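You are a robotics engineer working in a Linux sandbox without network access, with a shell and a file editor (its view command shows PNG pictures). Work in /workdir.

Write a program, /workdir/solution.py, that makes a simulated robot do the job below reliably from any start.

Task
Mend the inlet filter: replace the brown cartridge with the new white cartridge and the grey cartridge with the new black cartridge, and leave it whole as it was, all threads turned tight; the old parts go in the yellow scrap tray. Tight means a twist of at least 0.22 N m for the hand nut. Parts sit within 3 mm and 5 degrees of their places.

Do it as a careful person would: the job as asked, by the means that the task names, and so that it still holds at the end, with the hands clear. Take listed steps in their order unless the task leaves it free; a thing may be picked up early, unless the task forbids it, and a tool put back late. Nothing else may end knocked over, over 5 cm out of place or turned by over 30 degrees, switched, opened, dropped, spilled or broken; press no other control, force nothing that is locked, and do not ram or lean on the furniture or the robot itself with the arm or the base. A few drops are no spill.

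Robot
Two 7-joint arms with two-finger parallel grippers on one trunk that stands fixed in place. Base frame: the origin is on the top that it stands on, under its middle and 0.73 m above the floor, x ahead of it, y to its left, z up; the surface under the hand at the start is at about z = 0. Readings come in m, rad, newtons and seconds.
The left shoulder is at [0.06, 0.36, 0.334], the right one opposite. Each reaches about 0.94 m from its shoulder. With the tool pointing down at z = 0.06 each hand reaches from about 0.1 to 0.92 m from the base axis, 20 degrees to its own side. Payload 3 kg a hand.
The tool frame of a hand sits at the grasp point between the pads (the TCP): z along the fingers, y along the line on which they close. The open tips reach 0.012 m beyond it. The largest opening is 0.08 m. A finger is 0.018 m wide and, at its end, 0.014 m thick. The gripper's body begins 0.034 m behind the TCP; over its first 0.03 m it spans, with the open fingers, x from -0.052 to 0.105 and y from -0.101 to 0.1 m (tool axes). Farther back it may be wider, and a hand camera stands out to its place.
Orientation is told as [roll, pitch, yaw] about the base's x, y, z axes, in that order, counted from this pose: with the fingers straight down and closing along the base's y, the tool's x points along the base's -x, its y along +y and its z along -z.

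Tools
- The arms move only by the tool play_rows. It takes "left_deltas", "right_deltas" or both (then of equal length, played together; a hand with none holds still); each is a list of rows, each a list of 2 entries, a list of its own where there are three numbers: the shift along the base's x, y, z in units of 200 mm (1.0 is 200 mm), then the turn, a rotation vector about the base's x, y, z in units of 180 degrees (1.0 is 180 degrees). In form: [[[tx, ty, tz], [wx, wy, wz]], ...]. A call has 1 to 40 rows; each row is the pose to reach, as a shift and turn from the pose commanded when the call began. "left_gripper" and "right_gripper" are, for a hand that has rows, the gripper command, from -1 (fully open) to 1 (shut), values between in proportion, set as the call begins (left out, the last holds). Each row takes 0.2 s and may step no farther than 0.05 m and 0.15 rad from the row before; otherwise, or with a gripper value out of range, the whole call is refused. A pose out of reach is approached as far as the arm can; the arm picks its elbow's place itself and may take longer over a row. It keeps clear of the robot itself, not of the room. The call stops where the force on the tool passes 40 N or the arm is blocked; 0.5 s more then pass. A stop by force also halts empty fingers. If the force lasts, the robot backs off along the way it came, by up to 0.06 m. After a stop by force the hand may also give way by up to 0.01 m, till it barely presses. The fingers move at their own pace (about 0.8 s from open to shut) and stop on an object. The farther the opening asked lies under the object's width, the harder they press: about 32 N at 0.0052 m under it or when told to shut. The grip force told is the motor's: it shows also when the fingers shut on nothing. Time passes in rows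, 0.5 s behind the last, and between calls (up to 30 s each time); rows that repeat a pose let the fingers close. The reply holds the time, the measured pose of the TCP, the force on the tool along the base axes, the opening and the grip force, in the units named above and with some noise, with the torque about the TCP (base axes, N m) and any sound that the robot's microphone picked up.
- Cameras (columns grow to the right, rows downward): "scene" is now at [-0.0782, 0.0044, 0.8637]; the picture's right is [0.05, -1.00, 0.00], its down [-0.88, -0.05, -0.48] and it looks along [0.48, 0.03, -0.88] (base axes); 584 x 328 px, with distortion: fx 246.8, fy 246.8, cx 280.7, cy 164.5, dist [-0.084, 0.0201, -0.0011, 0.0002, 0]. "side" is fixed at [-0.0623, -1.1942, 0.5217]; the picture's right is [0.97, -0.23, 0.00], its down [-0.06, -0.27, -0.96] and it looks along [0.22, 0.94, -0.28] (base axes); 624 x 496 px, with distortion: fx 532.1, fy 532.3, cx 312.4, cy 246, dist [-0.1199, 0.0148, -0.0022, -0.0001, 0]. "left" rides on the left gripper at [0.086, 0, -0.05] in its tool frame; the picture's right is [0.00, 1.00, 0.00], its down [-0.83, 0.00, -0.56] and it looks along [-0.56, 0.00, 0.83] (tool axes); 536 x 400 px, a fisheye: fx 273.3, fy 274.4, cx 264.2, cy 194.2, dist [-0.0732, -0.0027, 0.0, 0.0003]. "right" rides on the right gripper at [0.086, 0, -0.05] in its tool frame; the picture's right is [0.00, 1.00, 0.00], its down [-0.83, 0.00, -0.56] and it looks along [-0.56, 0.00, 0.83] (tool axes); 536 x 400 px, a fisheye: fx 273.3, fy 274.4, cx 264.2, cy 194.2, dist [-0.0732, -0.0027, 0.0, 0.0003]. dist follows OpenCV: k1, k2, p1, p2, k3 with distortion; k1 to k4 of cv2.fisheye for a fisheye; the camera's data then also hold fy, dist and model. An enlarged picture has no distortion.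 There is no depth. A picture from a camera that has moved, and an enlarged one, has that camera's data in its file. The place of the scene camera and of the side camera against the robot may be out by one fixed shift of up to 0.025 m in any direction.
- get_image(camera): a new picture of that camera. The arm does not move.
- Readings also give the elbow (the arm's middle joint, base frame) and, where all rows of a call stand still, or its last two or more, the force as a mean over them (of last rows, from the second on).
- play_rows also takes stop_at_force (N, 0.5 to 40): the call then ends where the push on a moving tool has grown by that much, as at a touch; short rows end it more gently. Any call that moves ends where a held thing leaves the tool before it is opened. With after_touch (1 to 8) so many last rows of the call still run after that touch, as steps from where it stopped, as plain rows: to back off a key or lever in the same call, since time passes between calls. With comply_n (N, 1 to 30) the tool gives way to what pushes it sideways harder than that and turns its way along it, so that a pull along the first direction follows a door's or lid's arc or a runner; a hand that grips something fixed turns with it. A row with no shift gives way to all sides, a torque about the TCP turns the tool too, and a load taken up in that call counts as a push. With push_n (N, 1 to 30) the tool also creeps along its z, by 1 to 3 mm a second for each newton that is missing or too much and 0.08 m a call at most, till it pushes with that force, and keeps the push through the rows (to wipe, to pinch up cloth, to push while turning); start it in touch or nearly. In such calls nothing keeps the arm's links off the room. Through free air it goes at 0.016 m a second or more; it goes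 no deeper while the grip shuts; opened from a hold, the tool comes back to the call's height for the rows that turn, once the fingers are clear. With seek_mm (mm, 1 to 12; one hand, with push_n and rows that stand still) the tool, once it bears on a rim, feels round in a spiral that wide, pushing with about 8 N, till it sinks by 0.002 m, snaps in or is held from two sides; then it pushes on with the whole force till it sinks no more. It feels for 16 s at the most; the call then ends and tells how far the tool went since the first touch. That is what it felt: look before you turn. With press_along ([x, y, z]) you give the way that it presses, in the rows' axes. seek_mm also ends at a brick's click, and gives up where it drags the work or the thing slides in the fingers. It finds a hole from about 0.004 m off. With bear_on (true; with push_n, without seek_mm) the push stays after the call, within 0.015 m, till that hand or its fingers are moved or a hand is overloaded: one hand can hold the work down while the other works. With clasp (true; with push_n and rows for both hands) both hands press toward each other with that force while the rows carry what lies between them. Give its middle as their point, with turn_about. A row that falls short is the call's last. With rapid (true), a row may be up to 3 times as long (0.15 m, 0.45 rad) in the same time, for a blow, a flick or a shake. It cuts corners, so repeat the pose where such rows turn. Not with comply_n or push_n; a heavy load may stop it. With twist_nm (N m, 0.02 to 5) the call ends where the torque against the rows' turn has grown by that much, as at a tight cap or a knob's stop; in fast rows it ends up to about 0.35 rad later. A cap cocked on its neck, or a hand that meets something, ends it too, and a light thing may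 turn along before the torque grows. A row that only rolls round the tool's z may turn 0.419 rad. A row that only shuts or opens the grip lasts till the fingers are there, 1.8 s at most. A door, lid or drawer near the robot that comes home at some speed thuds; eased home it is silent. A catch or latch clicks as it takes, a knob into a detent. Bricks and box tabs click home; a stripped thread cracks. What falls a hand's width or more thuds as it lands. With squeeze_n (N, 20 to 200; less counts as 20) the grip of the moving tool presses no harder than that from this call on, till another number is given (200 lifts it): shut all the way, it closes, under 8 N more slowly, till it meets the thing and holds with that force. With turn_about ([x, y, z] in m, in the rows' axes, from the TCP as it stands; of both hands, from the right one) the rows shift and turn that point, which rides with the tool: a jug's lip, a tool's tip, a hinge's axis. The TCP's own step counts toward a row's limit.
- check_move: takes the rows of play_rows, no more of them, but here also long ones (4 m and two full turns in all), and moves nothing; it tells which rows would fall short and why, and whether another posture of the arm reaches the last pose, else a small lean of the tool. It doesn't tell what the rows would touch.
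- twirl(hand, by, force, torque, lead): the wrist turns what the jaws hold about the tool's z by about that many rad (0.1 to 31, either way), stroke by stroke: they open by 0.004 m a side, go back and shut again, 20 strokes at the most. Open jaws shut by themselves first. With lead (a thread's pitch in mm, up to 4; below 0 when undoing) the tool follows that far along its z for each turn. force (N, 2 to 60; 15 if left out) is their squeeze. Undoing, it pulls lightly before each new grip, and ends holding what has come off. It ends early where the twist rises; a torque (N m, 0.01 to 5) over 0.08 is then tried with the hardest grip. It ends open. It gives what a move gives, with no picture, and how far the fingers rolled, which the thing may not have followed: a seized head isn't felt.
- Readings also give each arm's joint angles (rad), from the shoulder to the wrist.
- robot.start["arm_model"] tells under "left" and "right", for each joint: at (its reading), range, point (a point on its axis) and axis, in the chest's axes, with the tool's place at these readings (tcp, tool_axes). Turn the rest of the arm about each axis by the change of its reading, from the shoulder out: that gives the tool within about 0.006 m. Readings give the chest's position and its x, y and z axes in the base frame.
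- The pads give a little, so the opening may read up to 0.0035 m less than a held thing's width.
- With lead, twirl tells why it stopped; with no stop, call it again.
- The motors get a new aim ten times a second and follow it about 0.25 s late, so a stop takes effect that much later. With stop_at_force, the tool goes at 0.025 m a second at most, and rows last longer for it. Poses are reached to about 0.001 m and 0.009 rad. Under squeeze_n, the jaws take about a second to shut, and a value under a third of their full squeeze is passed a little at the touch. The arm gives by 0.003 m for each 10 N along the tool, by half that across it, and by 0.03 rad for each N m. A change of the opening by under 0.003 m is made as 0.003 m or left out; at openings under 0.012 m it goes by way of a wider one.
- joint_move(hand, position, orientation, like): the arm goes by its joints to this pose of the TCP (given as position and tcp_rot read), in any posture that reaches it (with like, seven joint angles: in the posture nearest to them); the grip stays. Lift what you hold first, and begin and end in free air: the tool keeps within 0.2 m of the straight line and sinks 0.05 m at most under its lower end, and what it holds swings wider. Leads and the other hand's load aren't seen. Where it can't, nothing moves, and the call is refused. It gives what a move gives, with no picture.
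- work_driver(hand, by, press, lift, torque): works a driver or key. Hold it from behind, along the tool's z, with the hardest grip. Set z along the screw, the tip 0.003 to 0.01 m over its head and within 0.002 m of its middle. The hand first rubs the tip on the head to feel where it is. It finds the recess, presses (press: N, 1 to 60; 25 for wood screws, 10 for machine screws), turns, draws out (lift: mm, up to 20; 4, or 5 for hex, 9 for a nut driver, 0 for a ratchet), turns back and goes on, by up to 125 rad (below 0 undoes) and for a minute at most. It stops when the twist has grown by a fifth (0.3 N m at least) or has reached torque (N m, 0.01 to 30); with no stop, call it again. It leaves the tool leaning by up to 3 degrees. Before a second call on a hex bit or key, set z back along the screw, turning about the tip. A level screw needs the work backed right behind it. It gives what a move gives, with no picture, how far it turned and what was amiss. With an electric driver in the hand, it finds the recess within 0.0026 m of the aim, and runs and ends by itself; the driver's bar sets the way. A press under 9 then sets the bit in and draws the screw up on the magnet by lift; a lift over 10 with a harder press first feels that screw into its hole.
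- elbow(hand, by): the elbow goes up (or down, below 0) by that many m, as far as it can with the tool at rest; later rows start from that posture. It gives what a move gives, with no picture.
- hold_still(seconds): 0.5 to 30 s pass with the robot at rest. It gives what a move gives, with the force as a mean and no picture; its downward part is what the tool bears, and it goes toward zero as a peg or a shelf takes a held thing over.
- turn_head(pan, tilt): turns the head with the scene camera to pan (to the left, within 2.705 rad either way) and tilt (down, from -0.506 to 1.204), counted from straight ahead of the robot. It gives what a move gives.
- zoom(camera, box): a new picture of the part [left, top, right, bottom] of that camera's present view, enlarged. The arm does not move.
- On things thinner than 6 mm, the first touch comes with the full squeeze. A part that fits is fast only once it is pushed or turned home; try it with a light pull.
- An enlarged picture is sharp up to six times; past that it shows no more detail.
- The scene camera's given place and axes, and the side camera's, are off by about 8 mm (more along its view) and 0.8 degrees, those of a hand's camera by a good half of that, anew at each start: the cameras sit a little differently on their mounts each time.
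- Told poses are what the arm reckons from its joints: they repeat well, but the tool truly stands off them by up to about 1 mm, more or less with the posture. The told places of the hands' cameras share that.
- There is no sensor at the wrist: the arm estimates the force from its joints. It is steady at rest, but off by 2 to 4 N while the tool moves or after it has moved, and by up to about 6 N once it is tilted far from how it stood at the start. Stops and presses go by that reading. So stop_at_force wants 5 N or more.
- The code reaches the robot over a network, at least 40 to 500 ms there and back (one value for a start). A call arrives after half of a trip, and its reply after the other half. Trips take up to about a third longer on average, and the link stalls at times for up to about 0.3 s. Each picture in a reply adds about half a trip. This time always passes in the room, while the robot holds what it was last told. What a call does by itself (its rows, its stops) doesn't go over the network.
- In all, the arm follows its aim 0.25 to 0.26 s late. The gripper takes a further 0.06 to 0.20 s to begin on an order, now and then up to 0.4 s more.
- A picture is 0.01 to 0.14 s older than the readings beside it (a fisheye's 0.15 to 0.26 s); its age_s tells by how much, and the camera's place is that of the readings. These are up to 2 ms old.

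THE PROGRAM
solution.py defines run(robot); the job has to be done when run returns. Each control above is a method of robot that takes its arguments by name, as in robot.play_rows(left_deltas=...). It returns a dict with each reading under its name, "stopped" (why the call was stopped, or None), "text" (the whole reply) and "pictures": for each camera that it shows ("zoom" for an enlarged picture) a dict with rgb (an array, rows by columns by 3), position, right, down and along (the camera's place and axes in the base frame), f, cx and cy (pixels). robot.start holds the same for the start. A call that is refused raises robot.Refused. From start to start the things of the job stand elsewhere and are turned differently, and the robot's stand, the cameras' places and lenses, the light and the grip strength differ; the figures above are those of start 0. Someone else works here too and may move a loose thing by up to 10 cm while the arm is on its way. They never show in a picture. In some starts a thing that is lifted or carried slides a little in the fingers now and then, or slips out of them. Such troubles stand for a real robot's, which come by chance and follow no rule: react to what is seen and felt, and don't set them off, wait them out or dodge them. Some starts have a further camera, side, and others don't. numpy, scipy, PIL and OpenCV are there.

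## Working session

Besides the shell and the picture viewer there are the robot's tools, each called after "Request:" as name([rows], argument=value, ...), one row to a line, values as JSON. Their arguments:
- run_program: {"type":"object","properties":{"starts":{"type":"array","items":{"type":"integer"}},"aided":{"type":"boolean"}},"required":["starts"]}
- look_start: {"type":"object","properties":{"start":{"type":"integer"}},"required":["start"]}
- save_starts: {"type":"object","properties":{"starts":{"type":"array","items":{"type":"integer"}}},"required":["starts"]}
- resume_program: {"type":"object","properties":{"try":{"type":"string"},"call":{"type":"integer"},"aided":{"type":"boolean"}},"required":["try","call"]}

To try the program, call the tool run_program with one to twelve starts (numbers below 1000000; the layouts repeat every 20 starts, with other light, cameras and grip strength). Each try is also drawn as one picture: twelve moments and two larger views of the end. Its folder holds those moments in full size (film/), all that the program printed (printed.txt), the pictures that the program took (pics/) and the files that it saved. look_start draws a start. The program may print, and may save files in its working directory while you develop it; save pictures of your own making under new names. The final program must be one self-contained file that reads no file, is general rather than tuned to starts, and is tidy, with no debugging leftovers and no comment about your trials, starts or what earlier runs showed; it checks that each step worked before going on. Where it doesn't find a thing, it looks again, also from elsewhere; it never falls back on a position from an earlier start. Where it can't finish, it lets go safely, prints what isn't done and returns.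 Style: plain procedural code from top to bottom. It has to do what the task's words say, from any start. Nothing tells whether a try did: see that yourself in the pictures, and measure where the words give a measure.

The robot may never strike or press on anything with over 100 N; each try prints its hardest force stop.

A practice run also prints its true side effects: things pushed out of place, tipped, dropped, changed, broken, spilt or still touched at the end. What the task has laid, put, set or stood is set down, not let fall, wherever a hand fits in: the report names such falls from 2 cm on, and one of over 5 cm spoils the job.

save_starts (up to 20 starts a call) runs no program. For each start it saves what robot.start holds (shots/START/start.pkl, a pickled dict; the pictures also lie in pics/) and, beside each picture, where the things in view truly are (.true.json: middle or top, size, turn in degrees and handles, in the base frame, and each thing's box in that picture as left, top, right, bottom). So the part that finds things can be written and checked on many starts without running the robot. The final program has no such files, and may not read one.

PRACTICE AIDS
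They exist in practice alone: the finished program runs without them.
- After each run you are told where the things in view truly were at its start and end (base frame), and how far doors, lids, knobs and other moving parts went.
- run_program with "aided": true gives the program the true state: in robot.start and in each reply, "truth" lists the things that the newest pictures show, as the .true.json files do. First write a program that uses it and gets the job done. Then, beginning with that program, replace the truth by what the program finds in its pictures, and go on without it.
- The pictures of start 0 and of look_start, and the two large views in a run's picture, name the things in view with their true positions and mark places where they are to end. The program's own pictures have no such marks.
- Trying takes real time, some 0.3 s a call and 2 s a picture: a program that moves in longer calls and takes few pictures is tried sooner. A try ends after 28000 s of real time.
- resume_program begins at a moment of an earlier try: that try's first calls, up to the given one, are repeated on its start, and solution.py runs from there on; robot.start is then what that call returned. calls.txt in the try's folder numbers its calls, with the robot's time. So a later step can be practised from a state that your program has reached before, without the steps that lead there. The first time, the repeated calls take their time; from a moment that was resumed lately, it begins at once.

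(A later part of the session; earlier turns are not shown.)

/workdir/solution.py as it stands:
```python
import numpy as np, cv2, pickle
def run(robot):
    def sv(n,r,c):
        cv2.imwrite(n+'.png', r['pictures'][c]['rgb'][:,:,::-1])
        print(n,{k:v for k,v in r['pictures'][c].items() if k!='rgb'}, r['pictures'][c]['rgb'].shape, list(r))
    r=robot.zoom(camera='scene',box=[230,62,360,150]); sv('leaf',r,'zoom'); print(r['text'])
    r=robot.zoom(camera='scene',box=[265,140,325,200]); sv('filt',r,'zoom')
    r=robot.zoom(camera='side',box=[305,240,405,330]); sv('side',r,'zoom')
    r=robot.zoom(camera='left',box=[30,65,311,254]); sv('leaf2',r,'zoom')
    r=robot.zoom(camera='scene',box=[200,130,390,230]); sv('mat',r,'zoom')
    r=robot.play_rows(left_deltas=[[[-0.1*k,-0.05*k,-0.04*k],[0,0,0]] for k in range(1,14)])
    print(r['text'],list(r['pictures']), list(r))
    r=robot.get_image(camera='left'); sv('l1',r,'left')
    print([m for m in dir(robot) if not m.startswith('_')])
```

View /workdir/runs/003_start0/leaf.png

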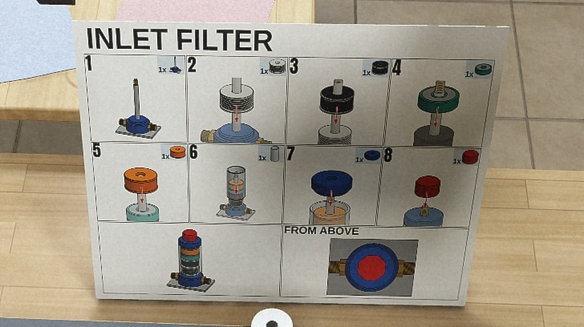

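View /workdir/runs/003_start0/side.png

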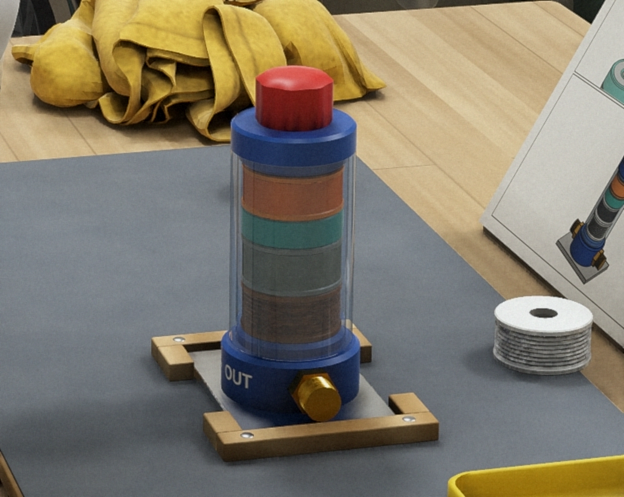

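View /workdir/runs/003_start0/l1.png

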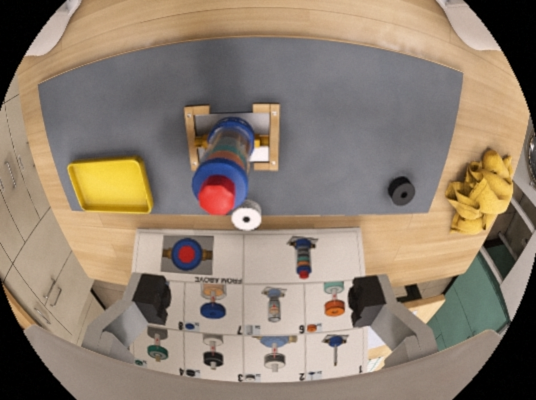

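View /workdir/runs/003_start0/filt.png

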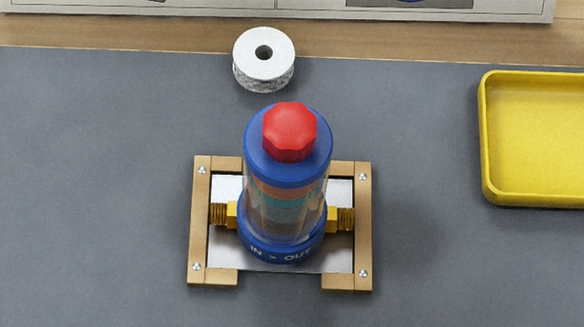

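```bash
cd /workdir; mkdir -p dev; cat > dev/lib.py <<'EOF'
import numpy as np, cv2, pickle
from scipy.spatial.transform import Rotation as Rot
R0=np.diag([-1.,1.,-1.])
S={}
def upd(r):
    S.update({k:v for k,v in r.items() if k not in('pictures',)})
    return r
def pose(h):
    return np.array(S[h+'_position']), Rot.from_euler('xyz',S[h+'_tcp_rot']).as_matrix()@R0
def ori(yaw,tilt=0.):
    # yaw: azimuth of tool x (camera side) when upright; tilt leans fingers toward that side
    return Rot.from_euler('z',yaw-180,degrees=True).as_matrix()@Rot.from_euler('y',tilt,degrees=True).as_matrix()@R0
CMD={}
def init(robot):
    upd(robot.start)
    for h in('left','right'): CMD[h]=pose(h)
def go(robot,h,p=None,R=None,step=0.035,rstep=0.12,hold=0,grip=None,**kw):
    p0,Ra=CMD[h]
    p=p0 if p is None else np.array(p,float); R=Ra if R is None else R
    w=Rot.from_matrix(R@Ra.T).as_rotvec()
    n=int(max(1,np.ceil(np.linalg.norm(p-p0)/step),np.ceil(np.linalg.norm(w)/rstep)))
    n=min(n,40-hold)
    rows=[[list((p-p0)*k/n/0.2),list(w*k/n/np.pi)] for k in range(1,n+1)]
    rows+=rows[-1:]*hold
    a={h+'_deltas':rows}
    if grip is not None: a[h+'_gripper']=grip
    r=upd(robot.play_rows(**a,**kw))
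    CMD[h]=(p,R) if not r['stopped'] and not kw.get('push_n') else pose(h)
    if r['stopped']: print('STOP',r['stopped'])
    return r
def jm(robot,h,p,R,like=None):
    kw={} if like is None else {'like':[float(x) for x in like]}
    r=upd(robot.joint_move(hand=h,position=[float(x) for x in p],orientation=[float(x) for x in Rot.from_matrix(R@R0).as_euler('xyz')],**kw))
    CMD[h]=pose(h)
    return r
def rays(c,uv):
    uv=np.asarray(uv,float).reshape(-1,1,2)
    K=np.array([[c['f'],0,c['cx']],[0,c.get('fy',c['f']),c['cy']],[0,0,1]])
    if c.get('model')=='fisheye': n=cv2.fisheye.undistortPoints(uv,K,np.array(c['dist'],float))
    else: n=cv2.undistortPoints(uv,K,np.array(c.get('dist',np.zeros(5)),float))
    n=n.reshape(-1,2)
    d=n[:,:1]*c['right']+n[:,1:]*c['down']+c['along']
    return d/np.linalg.norm(d,axis=1,keepdims=True)
def proj(c,P):
    P=np.asarray(P,float).reshape(-1,3)-c['position']
    X=P@np.array([c['right'],c['down'],c['along']]).T
    fy=c.get('fy',c['f'])
    if c.get('model')=='fisheye':
        r=np.hypot(X[:,0],X[:,1])+1e-12; t=np.arctan2(r,X[:,2]); k=c['dist']
        s=t*(1+k[0]*t**2+k[1]*t**4+k[2]*t**6+k[3]*t**8)/r
        x,y=X[:,0]*s,X[:,1]*s
    else:
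        x,y=X[:,0]/X[:,2],X[:,1]/X[:,2]
        if 'dist' in c:
            k1,k2,p1,p2,k3=c['dist']; r2=x*x+y*y; s=1+k1*r2+k2*r2**2+k3*r2**3
            x,y=x*s+2*p1*x*y+p2*(r2+2*x*x),y*s+p1*(r2+2*y*y)+2*p2*x*y
    return np.c_[c['f']*x+c['cx'],fy*y+c['cy']]
def snap(robot,name,cam,P=None,rad=None,ref=None):
    if P is None: c=robot.get_image(camera=cam)['pictures'][cam]
    else:
        ref=ref or robot.get_image(camera=cam)['pictures'][cam]
        u=proj(ref,P)[0]; s=ref['f']*rad/np.linalg.norm(np.array(P)-ref['position'])
        H,W=ref['rgb'].shape[:2]
        c=robot.zoom(camera=cam,box=[int(max(0,u[0]-s)),int(max(0,u[1]-s)),int(min(W,u[0]+s)),int(min(H,u[1]+s))])['pictures']['zoom']
    cv2.imwrite(name+'.png',c['rgb'][:,:,::-1]); pickle.dump((c,dict(S)),open(name+'.pkl','wb'))
    return c
def show(h,tag=''):
    p,R=pose(h)
    print(tag,'t',S['time'],np.round(p*1000,1),S[h+'_tcp_rot'],'F',S[h+'_force'],'T',S[h+'_wrist_torque'],'w',S[h+'_grip_width'],S[h+'_grip_force'],'q',S[h+'_joint angles'])
def extra(r):
    print('   >>',r['stopped'],[l for l in r['text'].split('\n') if not l.startswith(('left_','right_','chest','head','time'))])
EOF
cat > dev/e1.py <<'EOF'
def run(robot):
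    init(robot)
    side=robot.start['pictures']['side']
    # right hand out to the side, its narrow face toward the side camera
    go(robot,'right',[0.30,-0.45,0.40],ori(180-13))
    show('right')
    snap(robot,'g1','side',pose('right')[0]+[0,0,0.08],0.16,side)
    snap(robot,'g1b','side',pose('right')[0]+[-0.03,0,0.04],0.08,side)
    go(robot,'right',[0.30,-0.45,0.40],ori(270-23))
    show('right')
    snap(robot,'g2','side',pose('right')[0]+[0,0,0.06],0.12,side)
    go(robot,'right',grip=-0.125,hold=5)
    show('right')
    snap(robot,'g3','side',pose('right')[0]+[0,0,0.02],0.06,side)
    snap(robot,'g4','right')
EOF
cat dev/lib.py dev/e1.py > solution.py
```

```text
(no output)
```

Request:
run_program(starts=[0])

```text
start 0: the program ran to its end; ended at 9 s after 8 calls; force stops 0; side effects: none; picture: runs/004_start0/film.png
truly, at the start (base frame, m): white cartridge middle [0.449, -0.009, 0.023], turned -8.0 degrees; black cartridge middle [0.403, 0.244, 0.023], turned -107.0 degrees; strainer disc middle [0.322, -0.025, 0.097], turned -90.0 degrees; orange cartridge middle [0.322, -0.025, 0.113], turned -90.0 degrees; clear sleeve middle [0.322, -0.025, 0.085], turned -90.0 degrees; filter lid middle [0.322, -0.025, 0.133], turned -90.0 degrees; hand nut middle [0.322, -0.025, 0.153], turned -90.0 degrees; brown cartridge middle [0.322, -0.025, 0.057], turned -90.0 degrees; grey cartridge middle [0.322, -0.025, 0.079], turned -90.0 degrees; scrap tray top [0.392, -0.245, 0.016], turned -90.0 degrees; filter leaflet middle [0.594, -0.015, 0.133], turned -89.0 degrees; yellow scrap tray middle [0.392, -0.245, 0.023], turned -90.0 degrees
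truly, at the end (base frame, m): white cartridge middle [0.449, -0.009, 0.023], turned -8.0 degrees; black cartridge middle [0.403, 0.244, 0.023], turned -107.0 degrees; strainer disc middle [0.322, -0.025, 0.097], turned -90.0 degrees; orange cartridge middle [0.322, -0.025, 0.113], turned -90.0 degrees; clear sleeve middle [0.322, -0.025, 0.085], turned -90.0 degrees; filter lid middle [0.322, -0.025, 0.133], turned -90.0 degrees; hand nut middle [0.322, -0.025, 0.153], turned -90.0 degrees; brown cartridge middle [0.322, -0.025, 0.057], turned -90.0 degrees; grey cartridge middle [0.322, -0.025, 0.079], turned -90.0 degrees; scrap tray top [0.392, -0.245, 0.016], turned -90.0 degrees; filter leaflet middle [0.594, -0.015, 0.133], turned -89.0 degrees; yellow scrap tray middle [0.392, -0.245, 0.023], turned -90.0 degrees
 t 2.6 [ 299.4 -449.8  399.3] [0.002, 0.0, -0.223] F [-0.2, -1.1, 2.5] T [0.22, 0.01, 0.09] w 0.0799 0.1 q [-0.176, -1.019, -0.131, 2.704, -0.11, 1.456, -0.009]
 t 6.0 [ 299.9 -450.3  400.3] [0.0, -0.002, 1.171] F [1.0, 0.4, 2.2] T [0.18, 0.04, 0.0] w 0.0799 0.2 q [0.225, -1.108, -0.398, 2.683, -0.353, 1.536, -1.119]
 t 8.4 [ 299.8 -450.4  400.2] [0.002, -0.002, 1.168] F [0.9, 0.5, 2.1] T [0.17, 0.03, 0.0] w 0.0449 0.0 q [0.223, -1.107, -0.398, 2.683, -0.353, 1.536, -1.117]
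```

```bash
cd /workdir; cat > dev/mont.py <<'EOF'
import sys,cv2,numpy as np
def mont(out,ims,cols,w=None,h=None):
    ims=[cv2.imread(i) if isinstance(i,str) else i for i in ims]
    w=w or max(i.shape[1] for i in ims); h=h or max(i.shape[0] for i in ims)
    T=[]
    for i in ims:
        s=min(w/i.shape[1],h/i.shape[0]); i=cv2.resize(i,None,fx=s,fy=s,interpolation=cv2.INTER_AREA if s<1 else cv2.INTER_CUBIC)[:h,:w]
        t=np.zeros((h,w,3),np.uint8); t[:i.shape[0],:i.shape[1]]=i; T.append(t)
    while len(T)%cols: T.append(T[0]*0)
    cv2.imwrite(out,np.vstack([np.hstack(T[k:k+cols]) for k in range(0,len(T),cols)]))
if __name__=='__main__':
    w=int(sys.argv[3]) or None
    ims=[cv2.imread(f) for f in sys.argv[4:]]
    mont(sys.argv[1],ims,int(sys.argv[2]),w,w and int(w*ims[0].shape[0]/ims[0].shape[1]))
EOF
cat > dev/ov.py <<'EOF'
import sys; sys.path.insert(0,'dev')
from lib import *; import lib
from mont import mont
ims=[]
for n,ax in(('g1',0),('g1b',0),('g2',1),('g3',1)):
    c,s=pickle.load(open(f'runs/004_start0/{n}.pkl','rb')); S.update(s)
    p,R=pose('right'); im=c['rgb'][:,:,::-1].copy()
    for a in np.arange(-0.12,0.121,0.02):
        for z in np.arange(-0.24,0.021,0.02):
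            u=proj(c,p+R[:,ax]*a+R[:,2]*z)[0]
            cv2.circle(im,tuple(np.round(u).astype(int)),2,(0,0,255) if abs(a)+abs(z)<1e-6 else (0,255,0),-1)
    ims.append(im)
mont('v/a.png',ims,2)
EOF
python3 dev/ov.py
```

```text
(no output)
```

View /workdir/v/a.png

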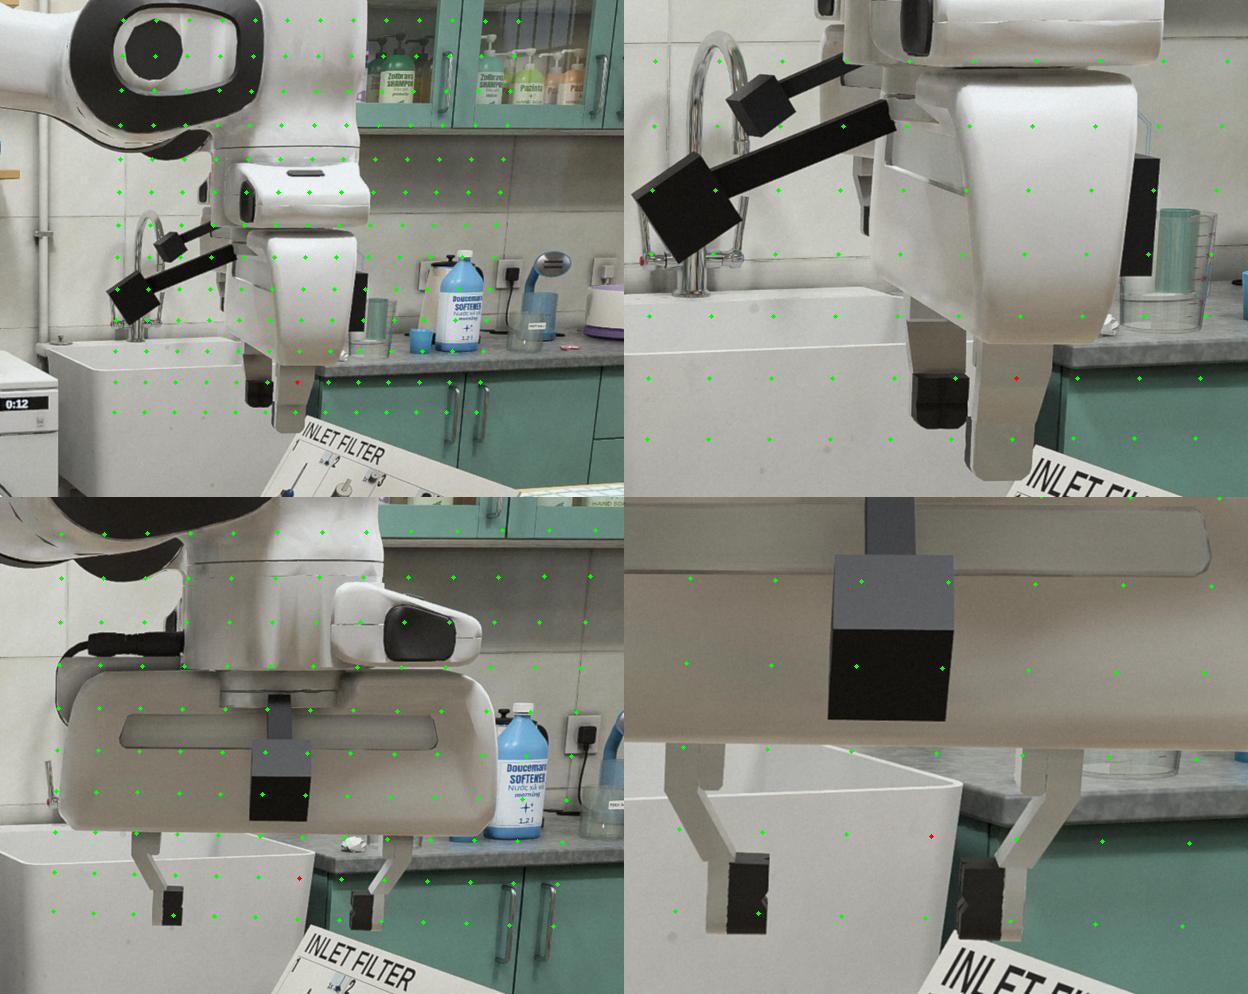

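```bash
cd /workdir; cat > dev/kin.py <<'EOF'
import sys; sys.path.insert(0,'/workdir/dev')
from lib import *
st=pickle.load(open('/workdir/shots/0/start.pkl','rb'))
AM=st['arm_model']; CH=np.array(st['chest position'])
def rod(a,t):
    K=np.array([[0,-a[2],a[1]],[a[2],0,-a[0]],[-a[1],a[0],0]]); return np.eye(3)+np.sin(t)*K+(1-np.cos(t))*K@K
def fk(h,q):
    m=AM[h]; R=np.eye(3); t=np.zeros(3); P=[];A=[]
    for i in range(7):
        p=np.array(m['point'][i]); a=np.array(m['axis'][i]); a=a/np.linalg.norm(a)
        P.append(R@p+t+CH); A.append(R@a)
        Q=rod(a,q[i]-m['at'][i]); t=t+R@(p-Q@p); R=R@Q
    return R@np.array(m['tcp'])+t+CH, R@np.array(m['tool_axes']).T, np.array(P), np.array(A)
def ik(h,p,R,q,n=60):
    q=np.array(q,float); rg=np.array(AM[h]['range']); mid=rg.mean(1); w=(rg[:,1]-rg[:,0])/2
    for it in range(n):
        x,Q,P,A=fk(h,q)
        e=np.r_[p-x,0.3*Rot.from_matrix(R@Q.T).as_rotvec()]
        J=np.vstack([np.cross(A,x-P).T,0.3*A.T])
        Ji=J.T@np.linalg.inv(J@J.T+1e-4*np.eye(6))
        g=-((q-mid)/w)**5*0.3*(it<n-8)
        d=Ji@e+(np.eye(7)-Ji@J)@g
        d*=min(1,0.4/np.abs(d).max()); q=np.clip(q+d,rg[:,0],rg[:,1])
    return q,np.linalg.norm(e),np.minimum(q-rg[:,0],rg[:,1]-q).min()
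if __name__=='__main__':
    np.set_printoptions(precision=2,suppress=True,linewidth=150)
    h='left'
    for p in([0.30,0.0,0.07],[0.30,0.0,0.19],[0.43,0.3,0.035],[0.25,0.15,0.035],[0.39,-0.29,0.04]):
        print(p)
        for az in range(-150,181,30):
            best=None
            for q7 in(-3,-1.5,0,1.5):
                q,e,m=ik(h,np.array(p),ori(az,55),[0.5,0,0.3,2.3,0,1.0,q7])
                if e<1e-3 and(best is None or m>best[1]): best=(q,m)
            print('  ',az,best and (best[0],round(best[1],2),fk(h,best[0])[2][3]))
EOF
python3 dev/kin.py
```

```text
[0.3, 0.0, 0.07]
   -150 (array([0.52, 0.45, 0.16, 2.33, 0.96, 1.07, 0.42]), np.float64(0.7), array([0.24, 0.24, 0.58]))
   -120 (array([0.35, 0.36, 0.36, 2.53, 1.5 , 0.82, 0.34]), np.float64(0.5), array([0.22, 0.27, 0.6 ]))
   -90 (array([0.36, 0.3 , 0.43, 2.64, 2.26, 0.71, 0.11]), np.float64(0.4), array([0.2 , 0.27, 0.61]))
   -60 None
   -30 (array([ 0.81,  0.27,  0.28,  2.68, -2.45,  0.84, -0.22]), np.float64(0.35), array([0.15, 0.23, 0.62]))
   0 (array([ 0.9 ,  0.33,  0.32,  2.57, -1.77,  0.99, -0.32]), np.float64(0.46), array([0.15, 0.2 , 0.61]))
   30 (array([ 0.75,  0.48,  0.53,  2.37, -1.29,  1.27, -0.31]), np.float64(0.67), array([0.19, 0.19, 0.58]))
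   60 (array([ 0.73,  0.62,  0.53,  2.12, -0.92,  1.48, -0.2 ]), np.float64(0.92), array([0.21, 0.17, 0.55]))
   90 (array([ 0.86,  0.66,  0.3 ,  1.93, -0.49,  1.55, -0.11]), np.float64(1.07), array([0.21, 0.15, 0.53]))
   120 (array([ 0.83,  0.69,  0.18,  1.85, -0.13,  1.58,  0.05]), np.float64(1.04), array([0.23, 0.15, 0.53]))
   150 (array([0.67, 0.66, 0.2 , 1.91, 0.18, 1.49, 0.26]), np.float64(1.07), array([0.25, 0.19, 0.53]))
   180 (array([0.59, 0.57, 0.15, 2.1 , 0.53, 1.31, 0.38]), np.float64(0.94), array([0.25, 0.22, 0.56]))
[0.3, 0.0, 0.19]
   -150 (array([0.52, 0.14, 0.15, 2.39, 0.9 , 1.26, 0.6 ]), np.float64(0.64), array([0.16, 0.29, 0.64]))
   -120 (array([ 0.44, -0.04,  0.27,  2.64,  1.37,  0.97,  0.66]), np.float64(0.4), array([0.11, 0.31, 0.65]))
   -90 (array([ 0.74, -0.15,  0.14,  2.76,  2.03,  0.64,  0.6 ]), np.float64(0.28), array([0.08, 0.33, 0.66]))
   -60 (array([-0.2 , -0.61,  1.4 ,  2.78,  2.67,  0.57,  0.96]), np.float64(0.19), array([-0.09,  0.25,  0.6 ]))
   -30 (array([ 0.36, -0.19,  0.7 ,  2.73, -2.27,  0.45, -0.4 ]), np.float64(0.3), array([0.04, 0.31, 0.66]))
   0 (array([ 0.7 , -0.08,  0.52,  2.68, -1.49,  0.85, -0.67]), np.float64(0.35), array([0.07, 0.3 , 0.65]))
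   30 (array([ 0.38,  0.16,  0.94,  2.45, -1.1 ,  1.3 , -0.56]), np.float64(0.59), array([0.13, 0.26, 0.64]))
   60 (array([ 0.65,  0.33,  0.65,  2.17, -0.78,  1.59, -0.38]), np.float64(0.86), array([0.16, 0.22, 0.61]))
   90 (array([ 0.66,  0.46,  0.54,  1.95, -0.48,  1.76, -0.15]), np.float64(1.09), array([0.2 , 0.2 , 0.59]))
   120 (array([ 0.6 ,  0.5 ,  0.44,  1.86, -0.16,  1.8 ,  0.1 ]), np.float64(1.18), array([0.22, 0.21, 0.58]))
   150 (array([0.63, 0.43, 0.23, 1.93, 0.21, 1.71, 0.3 ]), np.float64(1.11), array([0.21, 0.22, 0.59]))
   180 (array([0.57, 0.31, 0.16, 2.13, 0.54, 1.51, 0.48]), np.float64(0.9), array([0.2 , 0.26, 0.61]))
[0.43, 0.3, 0.035]
   -150 (array([ 0.15,  0.61, -0.18,  2.15,  0.5 ,  1.35,  0.12]), np.float64(0.88), array([0.31, 0.34, 0.55]))
   -120 (array([ 0.08,  0.53, -0.21,  2.33,  0.88,  1.22,  0.19]), np.float64(0.71), array([0.29, 0.36, 0.57]))
   -90 (array([ 0.09,  0.44, -0.25,  2.53,  1.35,  1.1 ,  0.19]), np.float64(0.51), array([0.27, 0.36, 0.59]))
   -60 (array([-0.13,  0.36,  0.  ,  2.69,  1.91,  0.93,  0.1 ]), np.float64(0.34), array([0.25, 0.38, 0.6 ]))
   -30 (array([ 0.12,  0.32, -0.1 ,  2.81,  2.62,  0.96,  0.04]), np.float64(0.23), array([0.24, 0.35, 0.61]))
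   0 None
   30 (array([ 0.55,  0.35, -0.13,  2.74, -2.17,  0.89, -0.03]), np.float64(0.3), array([0.22, 0.27, 0.6 ]))
   60 (array([ 0.2 ,  0.41,  0.27,  2.6 , -1.56,  1.06, -0.17]), np.float64(0.44), array([0.25, 0.3 , 0.59]))
   90 (array([ 0.31,  0.49,  0.16,  2.41, -1.02,  1.15, -0.21]), np.float64(0.63), array([0.27, 0.28, 0.57]))
   120 (array([ 0.3 ,  0.57,  0.1 ,  2.22, -0.6 ,  1.28, -0.18]), np.float64(0.82), array([0.29, 0.28, 0.56]))
   150 (array([ 0.22,  0.63,  0.04,  2.09, -0.24,  1.38, -0.09]), np.float64(0.95), array([0.31, 0.3 , 0.54]))
   180 (array([ 0.22,  0.64, -0.1 ,  2.06,  0.15,  1.4 ,  0.  ]), np.float64(0.97), array([0.31, 0.31, 0.54]))
[0.25, 0.15, 0.035]
   -150 (array([0.42, 0.38, 0.03, 2.64, 0.91, 1.02, 0.12]), np.float64(0.39), array([0.24, 0.28, 0.6 ]))
   -120 (array([0.4 , 0.32, 0.  , 2.8 , 1.43, 0.96, 0.03]), np.float64(0.24), array([0.22, 0.29, 0.61]))
   -90 (array([ 0.07,  0.3 ,  0.32,  2.93,  2.03,  0.91, -0.13]), np.float64(0.1), array([0.23, 0.32, 0.61]))
   -60 (array([-0.49,  0.47,  0.79,  3.03,  2.66,  0.94, -0.49]), np.float64(0.01), array([0.26, 0.4 , 0.59]))
   -30 None
   0 (array([ 0.94,  0.3 ,  0.28,  2.92, -1.95,  1.06,  0.04]), np.float64(0.11), array([0.14, 0.21, 0.61]))
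   30 (array([ 0.28,  0.55,  0.89,  2.76, -1.53,  1.38,  0.  ]), np.float64(0.28), array([0.24, 0.24, 0.58]))
   60 (array([ 0.47,  0.51,  0.66,  2.58, -1.06,  1.3 ,  0.04]), np.float64(0.46), array([0.23, 0.22, 0.58]))
   90 (array([ 0.59,  0.5 ,  0.43,  2.45, -0.63,  1.26,  0.04]), np.float64(0.58), array([0.22, 0.21, 0.57]))
   120 (array([ 0.54,  0.52,  0.33,  2.39, -0.28,  1.25,  0.1 ]), np.float64(0.65), array([0.24, 0.22, 0.57]))
   150 (array([0.52, 0.49, 0.19, 2.41, 0.09, 1.2 , 0.13]), np.float64(0.63), array([0.24, 0.24, 0.57]))
   180 (array([0.46, 0.44, 0.1 , 2.5 , 0.47, 1.11, 0.16]), np.float64(0.54), array([0.24, 0.26, 0.58]))
[0.39, -0.29, 0.04]
   -150 (array([0.85, 1.14, 0.08, 1.15, 0.94, 1.25, 0.91]), np.float64(0.59), array([0.27, 0.11, 0.39]))
   -120 (array([0.71, 0.96, 0.34, 1.56, 1.22, 0.66, 0.89]), np.float64(0.77), array([0.27, 0.14, 0.45]))
   -90 (array([0.72, 0.95, 0.45, 1.58, 2.05, 0.24, 0.44]), np.float64(0.78), array([0.26, 0.14, 0.46]))
   -60 (array([ 0.37,  1.13,  0.78,  1.65, -2.69,  0.46, -1.12]), np.float64(0.17), array([0.33, 0.19, 0.42]))
   -30 (array([ 1.21,  0.87, -0.09,  1.64, -1.94,  0.5 , -0.7 ]), np.float64(0.85), array([0.17, 0.09, 0.47]))
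   0 (array([ 1.22,  0.96,  0.04,  1.49, -1.39,  0.94, -0.86]), np.float64(0.77), array([0.16, 0.07, 0.45]))
   30 (array([ 1.3 ,  1.22,  0.03,  0.99, -0.96,  1.41, -0.9 ]), np.float64(0.51), array([0.15, 0.05, 0.37]))
   60 None
   90 None
   120 None
   150 None
   180 None
```

```bash
cd /workdir; cat > dev/e2.py <<'EOF'
def tr(robot,names=None):
    r=robot.get_image(camera='side')
    for t in r.get('truth',[]):
        if 'centre' in t and (names is None or any(n in t['name'] for n in names)): print('     truth',t['name'],t['centre'],t.get('yaw'),t.get('tilt'))
def run(robot):
    init(robot)
    side=robot.start['pictures']['side']; L='left'
    F=np.array([0.322,-0.025,0])
    go(robot,'right',[0.55,-0.45,0.45])
    go(robot,L,F+[0,0,0.3],ori(180))
    go(robot,L,F+[0,0,0.19],ori(180),grip=-0.3)
    snap(robot,'a1',L)
    snap(robot,'a2',L,F+[0,0,0.16],0.035)
    go(robot,L,F+[0,0,0.156],step=0.01); show(L)
    r=upd(robot.twirl(hand=L,by=-6.28,lead=-1.5,force=30,torque=1.0)); show(L); extra(r); tr(robot,['nut'])
    snap(robot,'a3','side',F+[0,0,0.14],0.05,side)
    for k in range(4):
        r=upd(robot.twirl(hand=L,by=-12.56,lead=-1.5,force=20)); show(L); extra(r); tr(robot,['nut'])
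        snap(robot,'a4%d'%k,'side',F+[0,0,0.14],0.05,side)
        if S['left_grip_force']>5: break
EOF
cat dev/lib.py dev/e2.py > solution.py
```

```text
(no output)
```

Request:
run_program(starts=[0], aided=true)

```text
start 0: the program ran to its end; ended at 199 s after 19 calls; force stops 0; side effects: wf nut is still touched; picture: runs/005_start0/film.png
truly, at the start (base frame, m): white cartridge middle [0.449, -0.009, 0.023], turned -8.0 degrees; black cartridge middle [0.403, 0.244, 0.023], turned -107.0 degrees; strainer disc middle [0.322, -0.025, 0.097], turned -90.0 degrees; orange cartridge middle [0.322, -0.025, 0.113], turned -90.0 degrees; clear sleeve middle [0.322, -0.025, 0.085], turned -90.0 degrees; filter lid middle [0.322, -0.025, 0.133], turned -90.0 degrees; hand nut middle [0.322, -0.025, 0.153], turned -90.0 degrees; brown cartridge middle [0.322, -0.025, 0.057], turned -90.0 degrees; grey cartridge middle [0.322, -0.025, 0.079], turned -90.0 degrees; scrap tray top [0.392, -0.245, 0.016], turned -90.0 degrees; filter leaflet middle [0.594, -0.015, 0.133], turned -89.0 degrees; yellow scrap tray middle [0.392, -0.245, 0.023], turned -90.0 degrees
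truly, at the end (base frame, m): white cartridge middle [0.449, -0.009, 0.023], turned -8.0 degrees; black cartridge middle [0.403, 0.244, 0.023], turned -107.0 degrees; strainer disc middle [0.322, -0.025, 0.097], turned -90.0 degrees; orange cartridge middle [0.322, -0.025, 0.113], turned -90.0 degrees; clear sleeve middle [0.322, -0.025, 0.085], turned -90.0 degrees; filter lid middle [0.323, -0.025, 0.133], turned -90.0 degrees; hand nut middle [0.322, -0.025, 0.168], turned -52.0 degrees; brown cartridge middle [0.322, -0.025, 0.057], turned -90.0 degrees; grey cartridge middle [0.322, -0.025, 0.079], turned -90.0 degrees; scrap tray top [0.392, -0.245, 0.016], turned -90.0 degrees; filter head middle [0.322, -0.025, 0.084], turned -90.0 degrees; grey work board middle [0.322, -0.025, 0.011], turned -90.0 degrees; yellow scrap tray middle [0.392, -0.245, 0.023], turned -90.0 degrees; filter leaflet middle [0.594, -0.015, 0.133], turned -89.0 degrees; linen board middle [0.222, -0.25, -0.166], turned -90.0 degrees; folded pink t-shirt middle [0.218, -0.297, -0.131], turned -90.0 degrees
 t 7.8 [322.  -25.  155.8] [0.0, -0.002, 0.002] F [-0.4, 1.2, 0.0] T [-0.1, 0.08, -0.02] w 0.0521 0.0 q [0.508, 0.073, 0.459, 2.513, -0.063, 0.56, 1.021]
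 t 40.6 [322.9 -24.7 157.2] [-0.002, -0.007, 0.002] F [-0.5, -0.2, 0.0] T [0.04, -0.05, 0.01] w 0.0521 0.1 q [0.517, 0.068, 0.45, 2.515, -0.066, 0.559, 1.021]
   >> None ['fingers rolled: -6.283', 'strokes: 3']
     truth hand nut [0.322, -0.025, 0.154] -90.0 0
 t 103.3 [323.4 -24.3 160.7] [0.007, -0.007, -0.011] F [-0.5, -1.0, 0.2] T [0.15, -0.05, -0.05] w 0.0525 0.1 q [0.524, 0.061, 0.442, 2.508, -0.066, 0.579, 1.011]
   >> None ['fingers rolled: -12.566', 'strokes: 5']
     truth hand nut [0.322, -0.025, 0.157] -91.0 0
 t 166.2 [322.6 -24.4 163.9] [0.003, 0.002, -0.021] F [-0.5, 0.7, -0.5] T [-0.05, 0.23, -0.05] w 0.0515 0.2 q [0.524, 0.054, 0.443, 2.508, -0.042, 0.59, 0.981]
   >> None ['fingers rolled: -12.566', 'strokes: 5']
     truth hand nut [0.322, -0.025, 0.16] -92.0 0
 t 198.2 [323.2 -24.8 170. ] [-0.002, 0.007, 0.675] F [0.9, -0.2, -0.5] T [0.11, 0.17, -0.04] w 0.034 18.6 q [0.541, 0.037, 0.426, 2.508, -0.014, 0.599, 1.653]
   >> it has come off its thread and is still held ['fingers rolled: -6.981', 'strokes: 3', 'stopped: it has come off its thread and is still held']
     truth hand nut [0.322, -0.025, 0.168] -52.0 0
```

```bash
cd /workdir; R=runs/005_start0; python3 dev/mont.py v/a.png 2 0 $R/a1.png $R/a2.png $R/a3.png $R/a42.png; cat $R/calls.txt
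```

```text
1 1.8 s play_rows
2 4.3 s play_rows
3 5.8 s play_rows
4 5.9 s get_image
5 6.1 s get_image
6 6.3 s zoom
7 7.8 s play_rows
8 40.6 s twirl
9 40.8 s get_image
10 41.0 s zoom
11 103.3 s twirl
12 103.5 s get_image
13 103.7 s zoom
14 166.2 s twirl
15 166.3 s get_image
16 166.5 s zoom
17 198.2 s twirl
18 198.4 s get_image
19 198.6 s zoom
```

View /workdir/v/a.png

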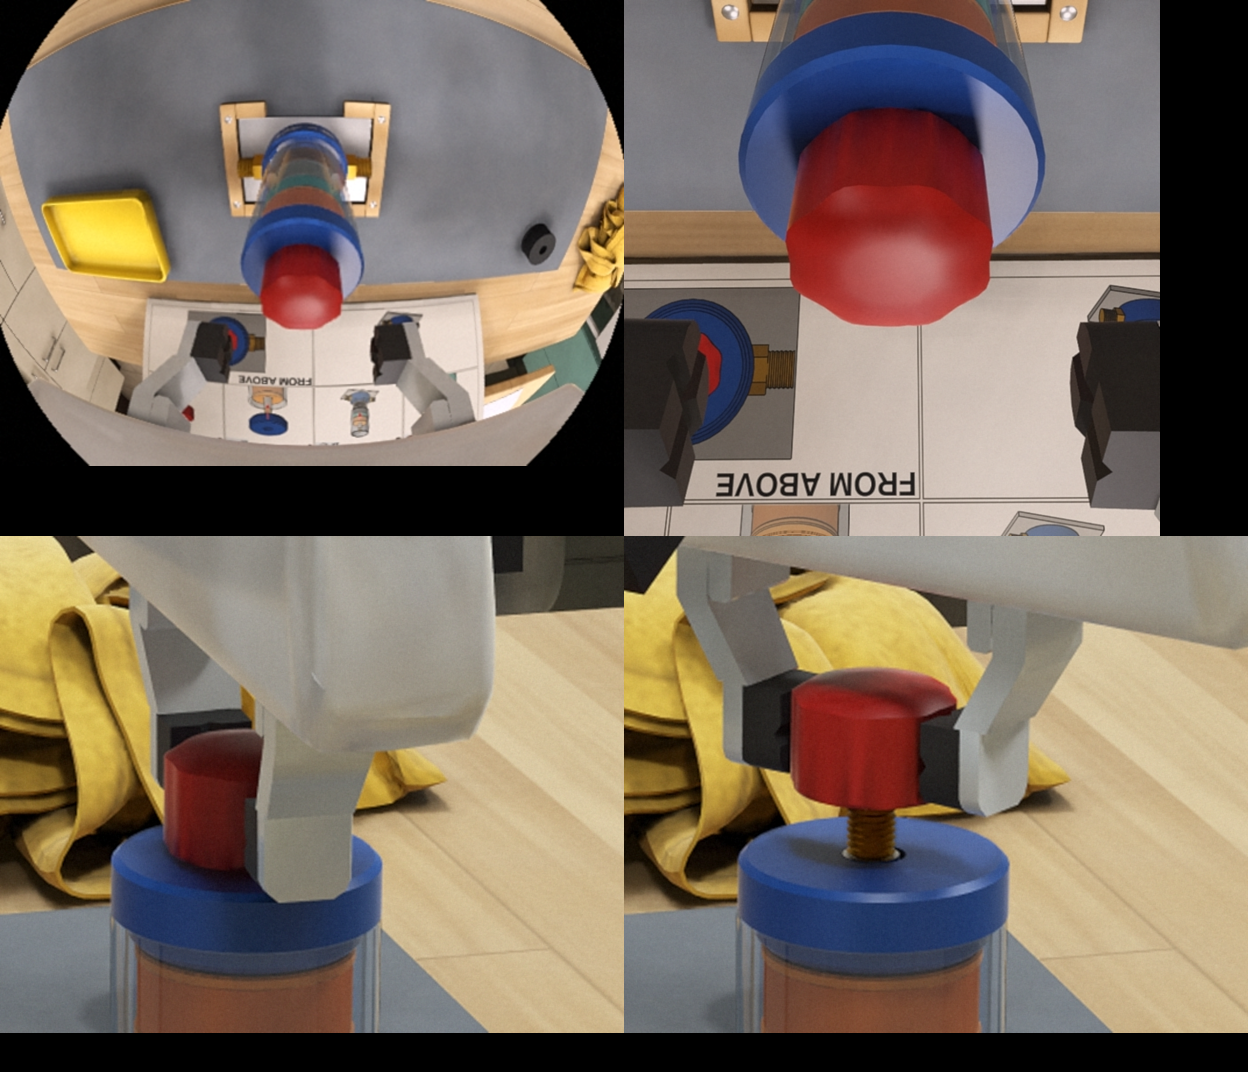

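```bash
cd /workdir; grep -o '"name": "grey work board[^}]*' shots/4/pics/000_*.true.json | head -1; cat > dev/e3.py <<'EOF'
def tr(robot,names=None):
    r=robot.get_image(camera='side')
    for t in r.get('truth',[]):
        if 'centre' in t and (names is None or any(n in t['name'] for n in names)): print('     truth',t['name'],t['centre'],t.get('yaw'),t.get('tilt'))
    return r['pictures']['side']
def gw(w): return float(np.clip(1-2*w/0.08,-1,1))
def run(robot):
    upd(robot.hold_still(seconds=0.5))
    for h in('left','right'): CMD[h]=pose(h)
    L='left'; F=np.array([0.322,-0.025,0]); side=tr(robot,['nut'])
    go(robot,L,F+[0,0,0.2],ori(180),step=0.01)
    snap(robot,'b0',L); hand=snap(robot,'b0',L)
    snap(robot,'b1',L,pose(L)[0],0.035,hand)
    P=F+[-0.1,-0.13,0]
    go(robot,L,P+[0,0,0.2]); go(robot,L,P+[0,0,0.04]); show(L)
    r=go(robot,L,P+[0,0,0.02],step=0.004,stop_at_force=6); show(L); extra(r)
    go(robot,L,grip=gw(0.06),hold=3); go(robot,L,P+[0,0,0.22]); tr(robot,['nut'])
    T=ori(90,55)
    for name,top,zg,lift,P,Tp in(('lid',0.142,0.142,0.19,F+[-0.1,0.2,0],ori(150,55)),('sleeve',0.13,0.125,0.26,F+[-0.1,0.32,0],ori(150,55)),('orange',0.123,0.123,0.19,F+[-0.1,0.12,0],ori(150,55)),
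          ('strainer',0.103,0.103,0.19,F+[0.02,0.16,0],ori(150,55)),('grey',0.09,0.09,0.19,None,None),('brown',0.068,0.068,0.19,None,None)):
        go(robot,L,F+[0,0,0.27],T,grip=gw(0.075)); show(L,name)
        go(robot,L,F+[0,0,0.19]); hand=snap(robot,name+'0',L); snap(robot,name+'1',L,F+[0,0,top],0.04,hand)
        go(robot,L,F+[0,0,zg],step=0.015); hand=snap(robot,name+'2',L); show(L)
        r=go(robot,L,grip=1,hold=5,squeeze_n=25); show(L,'gripped'); extra(r)
        snap(robot,name+'3',L,F+[0,0,top],0.04,hand)
        snap(robot,name+'4','side',F+[0,0,zg+0.02],0.09,side)
        r=go(robot,L,F+[0,0,zg+0.01],step=0.003); show(L,'lifted'); extra(r)
        go(robot,L,F+[0,0,lift],step=0.012); show(L); tr(robot,[name])
        snap(robot,name+'5',L,pose(L)[0],0.04)
        if P is None:
            P=np.array([0.392,-0.245+(0.035 if name=='grey' else -0.035),0]); Tp=ori(10,42); zd=0.047
        else: zd={'lid':0.03,'sleeve':0.097,'orange':0.032,'strainer':0.025}[name]
        go(robot,L,P+[0,0,lift],Tp); show(L); go(robot,L,P+[0,0,zd+0.012]); show(L)
        r=go(robot,L,P+[0,0,zd-0.008],step=0.004,stop_at_force=6); show(L,'down'); extra(r)
        go(robot,L,grip=gw(0.07),hold=3); go(robot,L,P+[0,0,zd+0.04],step=0.015)
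        snap(robot,name+'6',L,P+[0,0,zd],0.04); go(robot,L,P+[0,0,0.27]); tr(robot,[name])
    snap(robot,'rod','side',F+[0,0,0.09],0.09,side)
EOF
cat dev/lib.py dev/e3.py > solution.py
```

```text
shots/4/pics/000_left.true.json:"name": "grey work board", "centre": [0.322, 0.025, 0.011], "size": [0.72, 0.28, 0.021], "yaw": -90.0, "tilt": 0, "foot_top_z": [0.0, 0.021], "box": [-8, -84, 339, 119]
```

Request:
resume_program(try="005_start0", call=17, aided=true)

```text
start 0: the program ran to its end; ended at 362 s after 151 calls; force stops 2, the hardest at 44 N; side effects: none; picture: runs/006_start0/film.png
truly, at the start (base frame, m): white cartridge middle [0.449, -0.009, 0.023], turned -8.0 degrees; black cartridge middle [0.403, 0.244, 0.023], turned -107.0 degrees; strainer disc middle [0.322, -0.025, 0.097], turned -90.0 degrees; orange cartridge middle [0.322, -0.025, 0.113], turned -90.0 degrees; clear sleeve middle [0.322, -0.025, 0.085], turned -90.0 degrees; filter lid middle [0.322, -0.025, 0.133], turned -90.0 degrees; hand nut middle [0.322, -0.025, 0.153], turned -90.0 degrees; brown cartridge middle [0.322, -0.025, 0.057], turned -90.0 degrees; grey cartridge middle [0.322, -0.025, 0.079], turned -90.0 degrees; scrap tray top [0.392, -0.245, 0.016], turned -90.0 degrees; filter leaflet middle [0.594, -0.015, 0.133], turned -89.0 degrees; yellow scrap tray middle [0.392, -0.245, 0.023], turned -90.0 degrees
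truly, at the end (base frame, m): white cartridge middle [0.449, -0.009, 0.023], turned -8.0 degrees; black cartridge middle [0.403, 0.244, 0.023], turned -107.0 degrees; strainer disc middle [0.342, 0.134, 0.019], turned -32.0 degrees; orange cartridge middle [0.341, 0.134, 0.035], turned -32.0 degrees; clear sleeve middle [0.222, 0.294, 0.057], turned -30.0 degrees; filter lid middle [0.222, 0.174, 0.021], turned -30.0 degrees; hand nut middle [0.064, 0.217, 0.017], turned -120.0 degrees; brown cartridge middle [0.388, -0.285, 0.027], turned -170.0 degrees; grey cartridge middle [0.385, -0.208, 0.027], turned -167.0 degrees; scrap tray top [0.392, -0.242, 0.016], turned -89.0 degrees; yellow scrap tray middle [0.392, -0.242, 0.023], turned -89.0 degrees; filter head middle [0.322, -0.025, 0.084], turned -90.0 degrees; grey work board middle [0.322, -0.025, 0.011], turned -90.0 degrees; filter leaflet middle [0.594, -0.015, 0.133], turned -89.0 degrees; folded pink t-shirt middle [0.218, -0.297, -0.131], turned -90.0 degrees
d by as much as was asked; the commanded pose now lies on the row's line, as far along as the tool got"]
     truth grey cartridge [0.384, -0.203, 0.027] -167.0 0
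     truth grey work board [0.322, -0.025, 0.011] -90.0 0
brown t 338.5 [322.1 -24.8 270.5] [-0.007, 0.962, -1.574] F [-5.3, -1.4, 0.9] T [0.17, -0.32, -0.4] w 0.0752 0.1 q [0.543, 0.468, 0.7, 1.759, -0.524, 1.984, -0.194]
 t 342.5 [322.7 -24.8  68.3] [-0.005, 0.96, -1.576] F [-3.9, -0.7, 0.6] T [0.1, -0.34, -0.19] w 0.0752 0.0 q [0.614, 0.824, 0.583, 1.775, -0.667, 1.7, -0.024]
gripped t 345.5 [322.8 -24.7  68.1] [-0.005, 0.958, -1.576] F [-3.5, 0.3, 0.5] T [0.07, -0.31, -0.17] w 0.0442 24.4 q [0.613, 0.824, 0.583, 1.777, -0.667, 1.698, -0.024]
   >> None ["left joints allow a turn about the tool's z of: [3.84, -2.269]", 'stops so far: 2, the hardest at 44 N']
lifted t 347.4 [322.6 -24.7  78.8] [-0.005, 0.958, -1.576] F [-4.5, -2.2, 0.3] T [0.27, -0.35, -0.41] w 0.0442 23.9 q [0.609, 0.801, 0.59, 1.784, -0.658, 1.71, -0.031]
   >> None ["left joints allow a turn about the tool's z of: [3.84, -2.269]", 'stops so far: 2, the hardest at 44 N']
 t 350.0 [322.6 -24.7 190.1] [-0.005, 0.958, -1.574] F [-4.4, -1.2, -0.1] T [0.06, -0.29, -0.2] w 0.0442 23.7 q [0.55, 0.593, 0.675, 1.805, -0.576, 1.859, -0.113]
     truth brown cartridge [0.322, -0.025, 0.179] -90.0 0
 t 353.6 [ 392.6 -279.3  191. ] [-0.005, 0.735, -2.971] F [-2.8, -1.3, 0.5] T [0.13, -0.16, 0.05] w 0.0442 23.6 q [0.693, 0.81, 0.74, 1.527, -1.351, 1.306, -1.075]
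 t 355.0 [ 392.  -279.7   60. ] [-0.002, 0.735, -2.967] F [-2.7, -2.3, 0.1] T [0.17, -0.22, 0.12] w 0.0442 23.7 q [0.766, 1.028, 0.637, 1.459, -1.48, 1.22, -0.942]
STOP stopped in row 5 (left hand): the force on the tool changed by as much as was asked; the commanded pose now lies on the row's line, as far along as the tool got
down t 356.7 [ 392.1 -279.8   49.6] [-0.002, 0.733, -2.967] F [-2.7, -0.9, 2.8] T [0.03, 0.01, 0.07] w 0.0442 23.9 q [0.775, 1.047, 0.625, 1.447, -1.485, 1.21, -0.935]
   >> stopped in row 5 (left hand): the force on the tool changed by as much as was asked; the commanded pose now lies on the row's line, as far along as the tool got ["left joints allow a turn about the tool's z of: [2.618, -2.967]", 'stops so far: 2, the hardest at 44 N', "stopped in row 5 (left hand): the force on the tool changed by as much as was asked; the commanded pose now lies on the row's line, as far along as the tool got"]
     truth brown cartridge [0.388, -0.285, 0.027] -170.0 0
```

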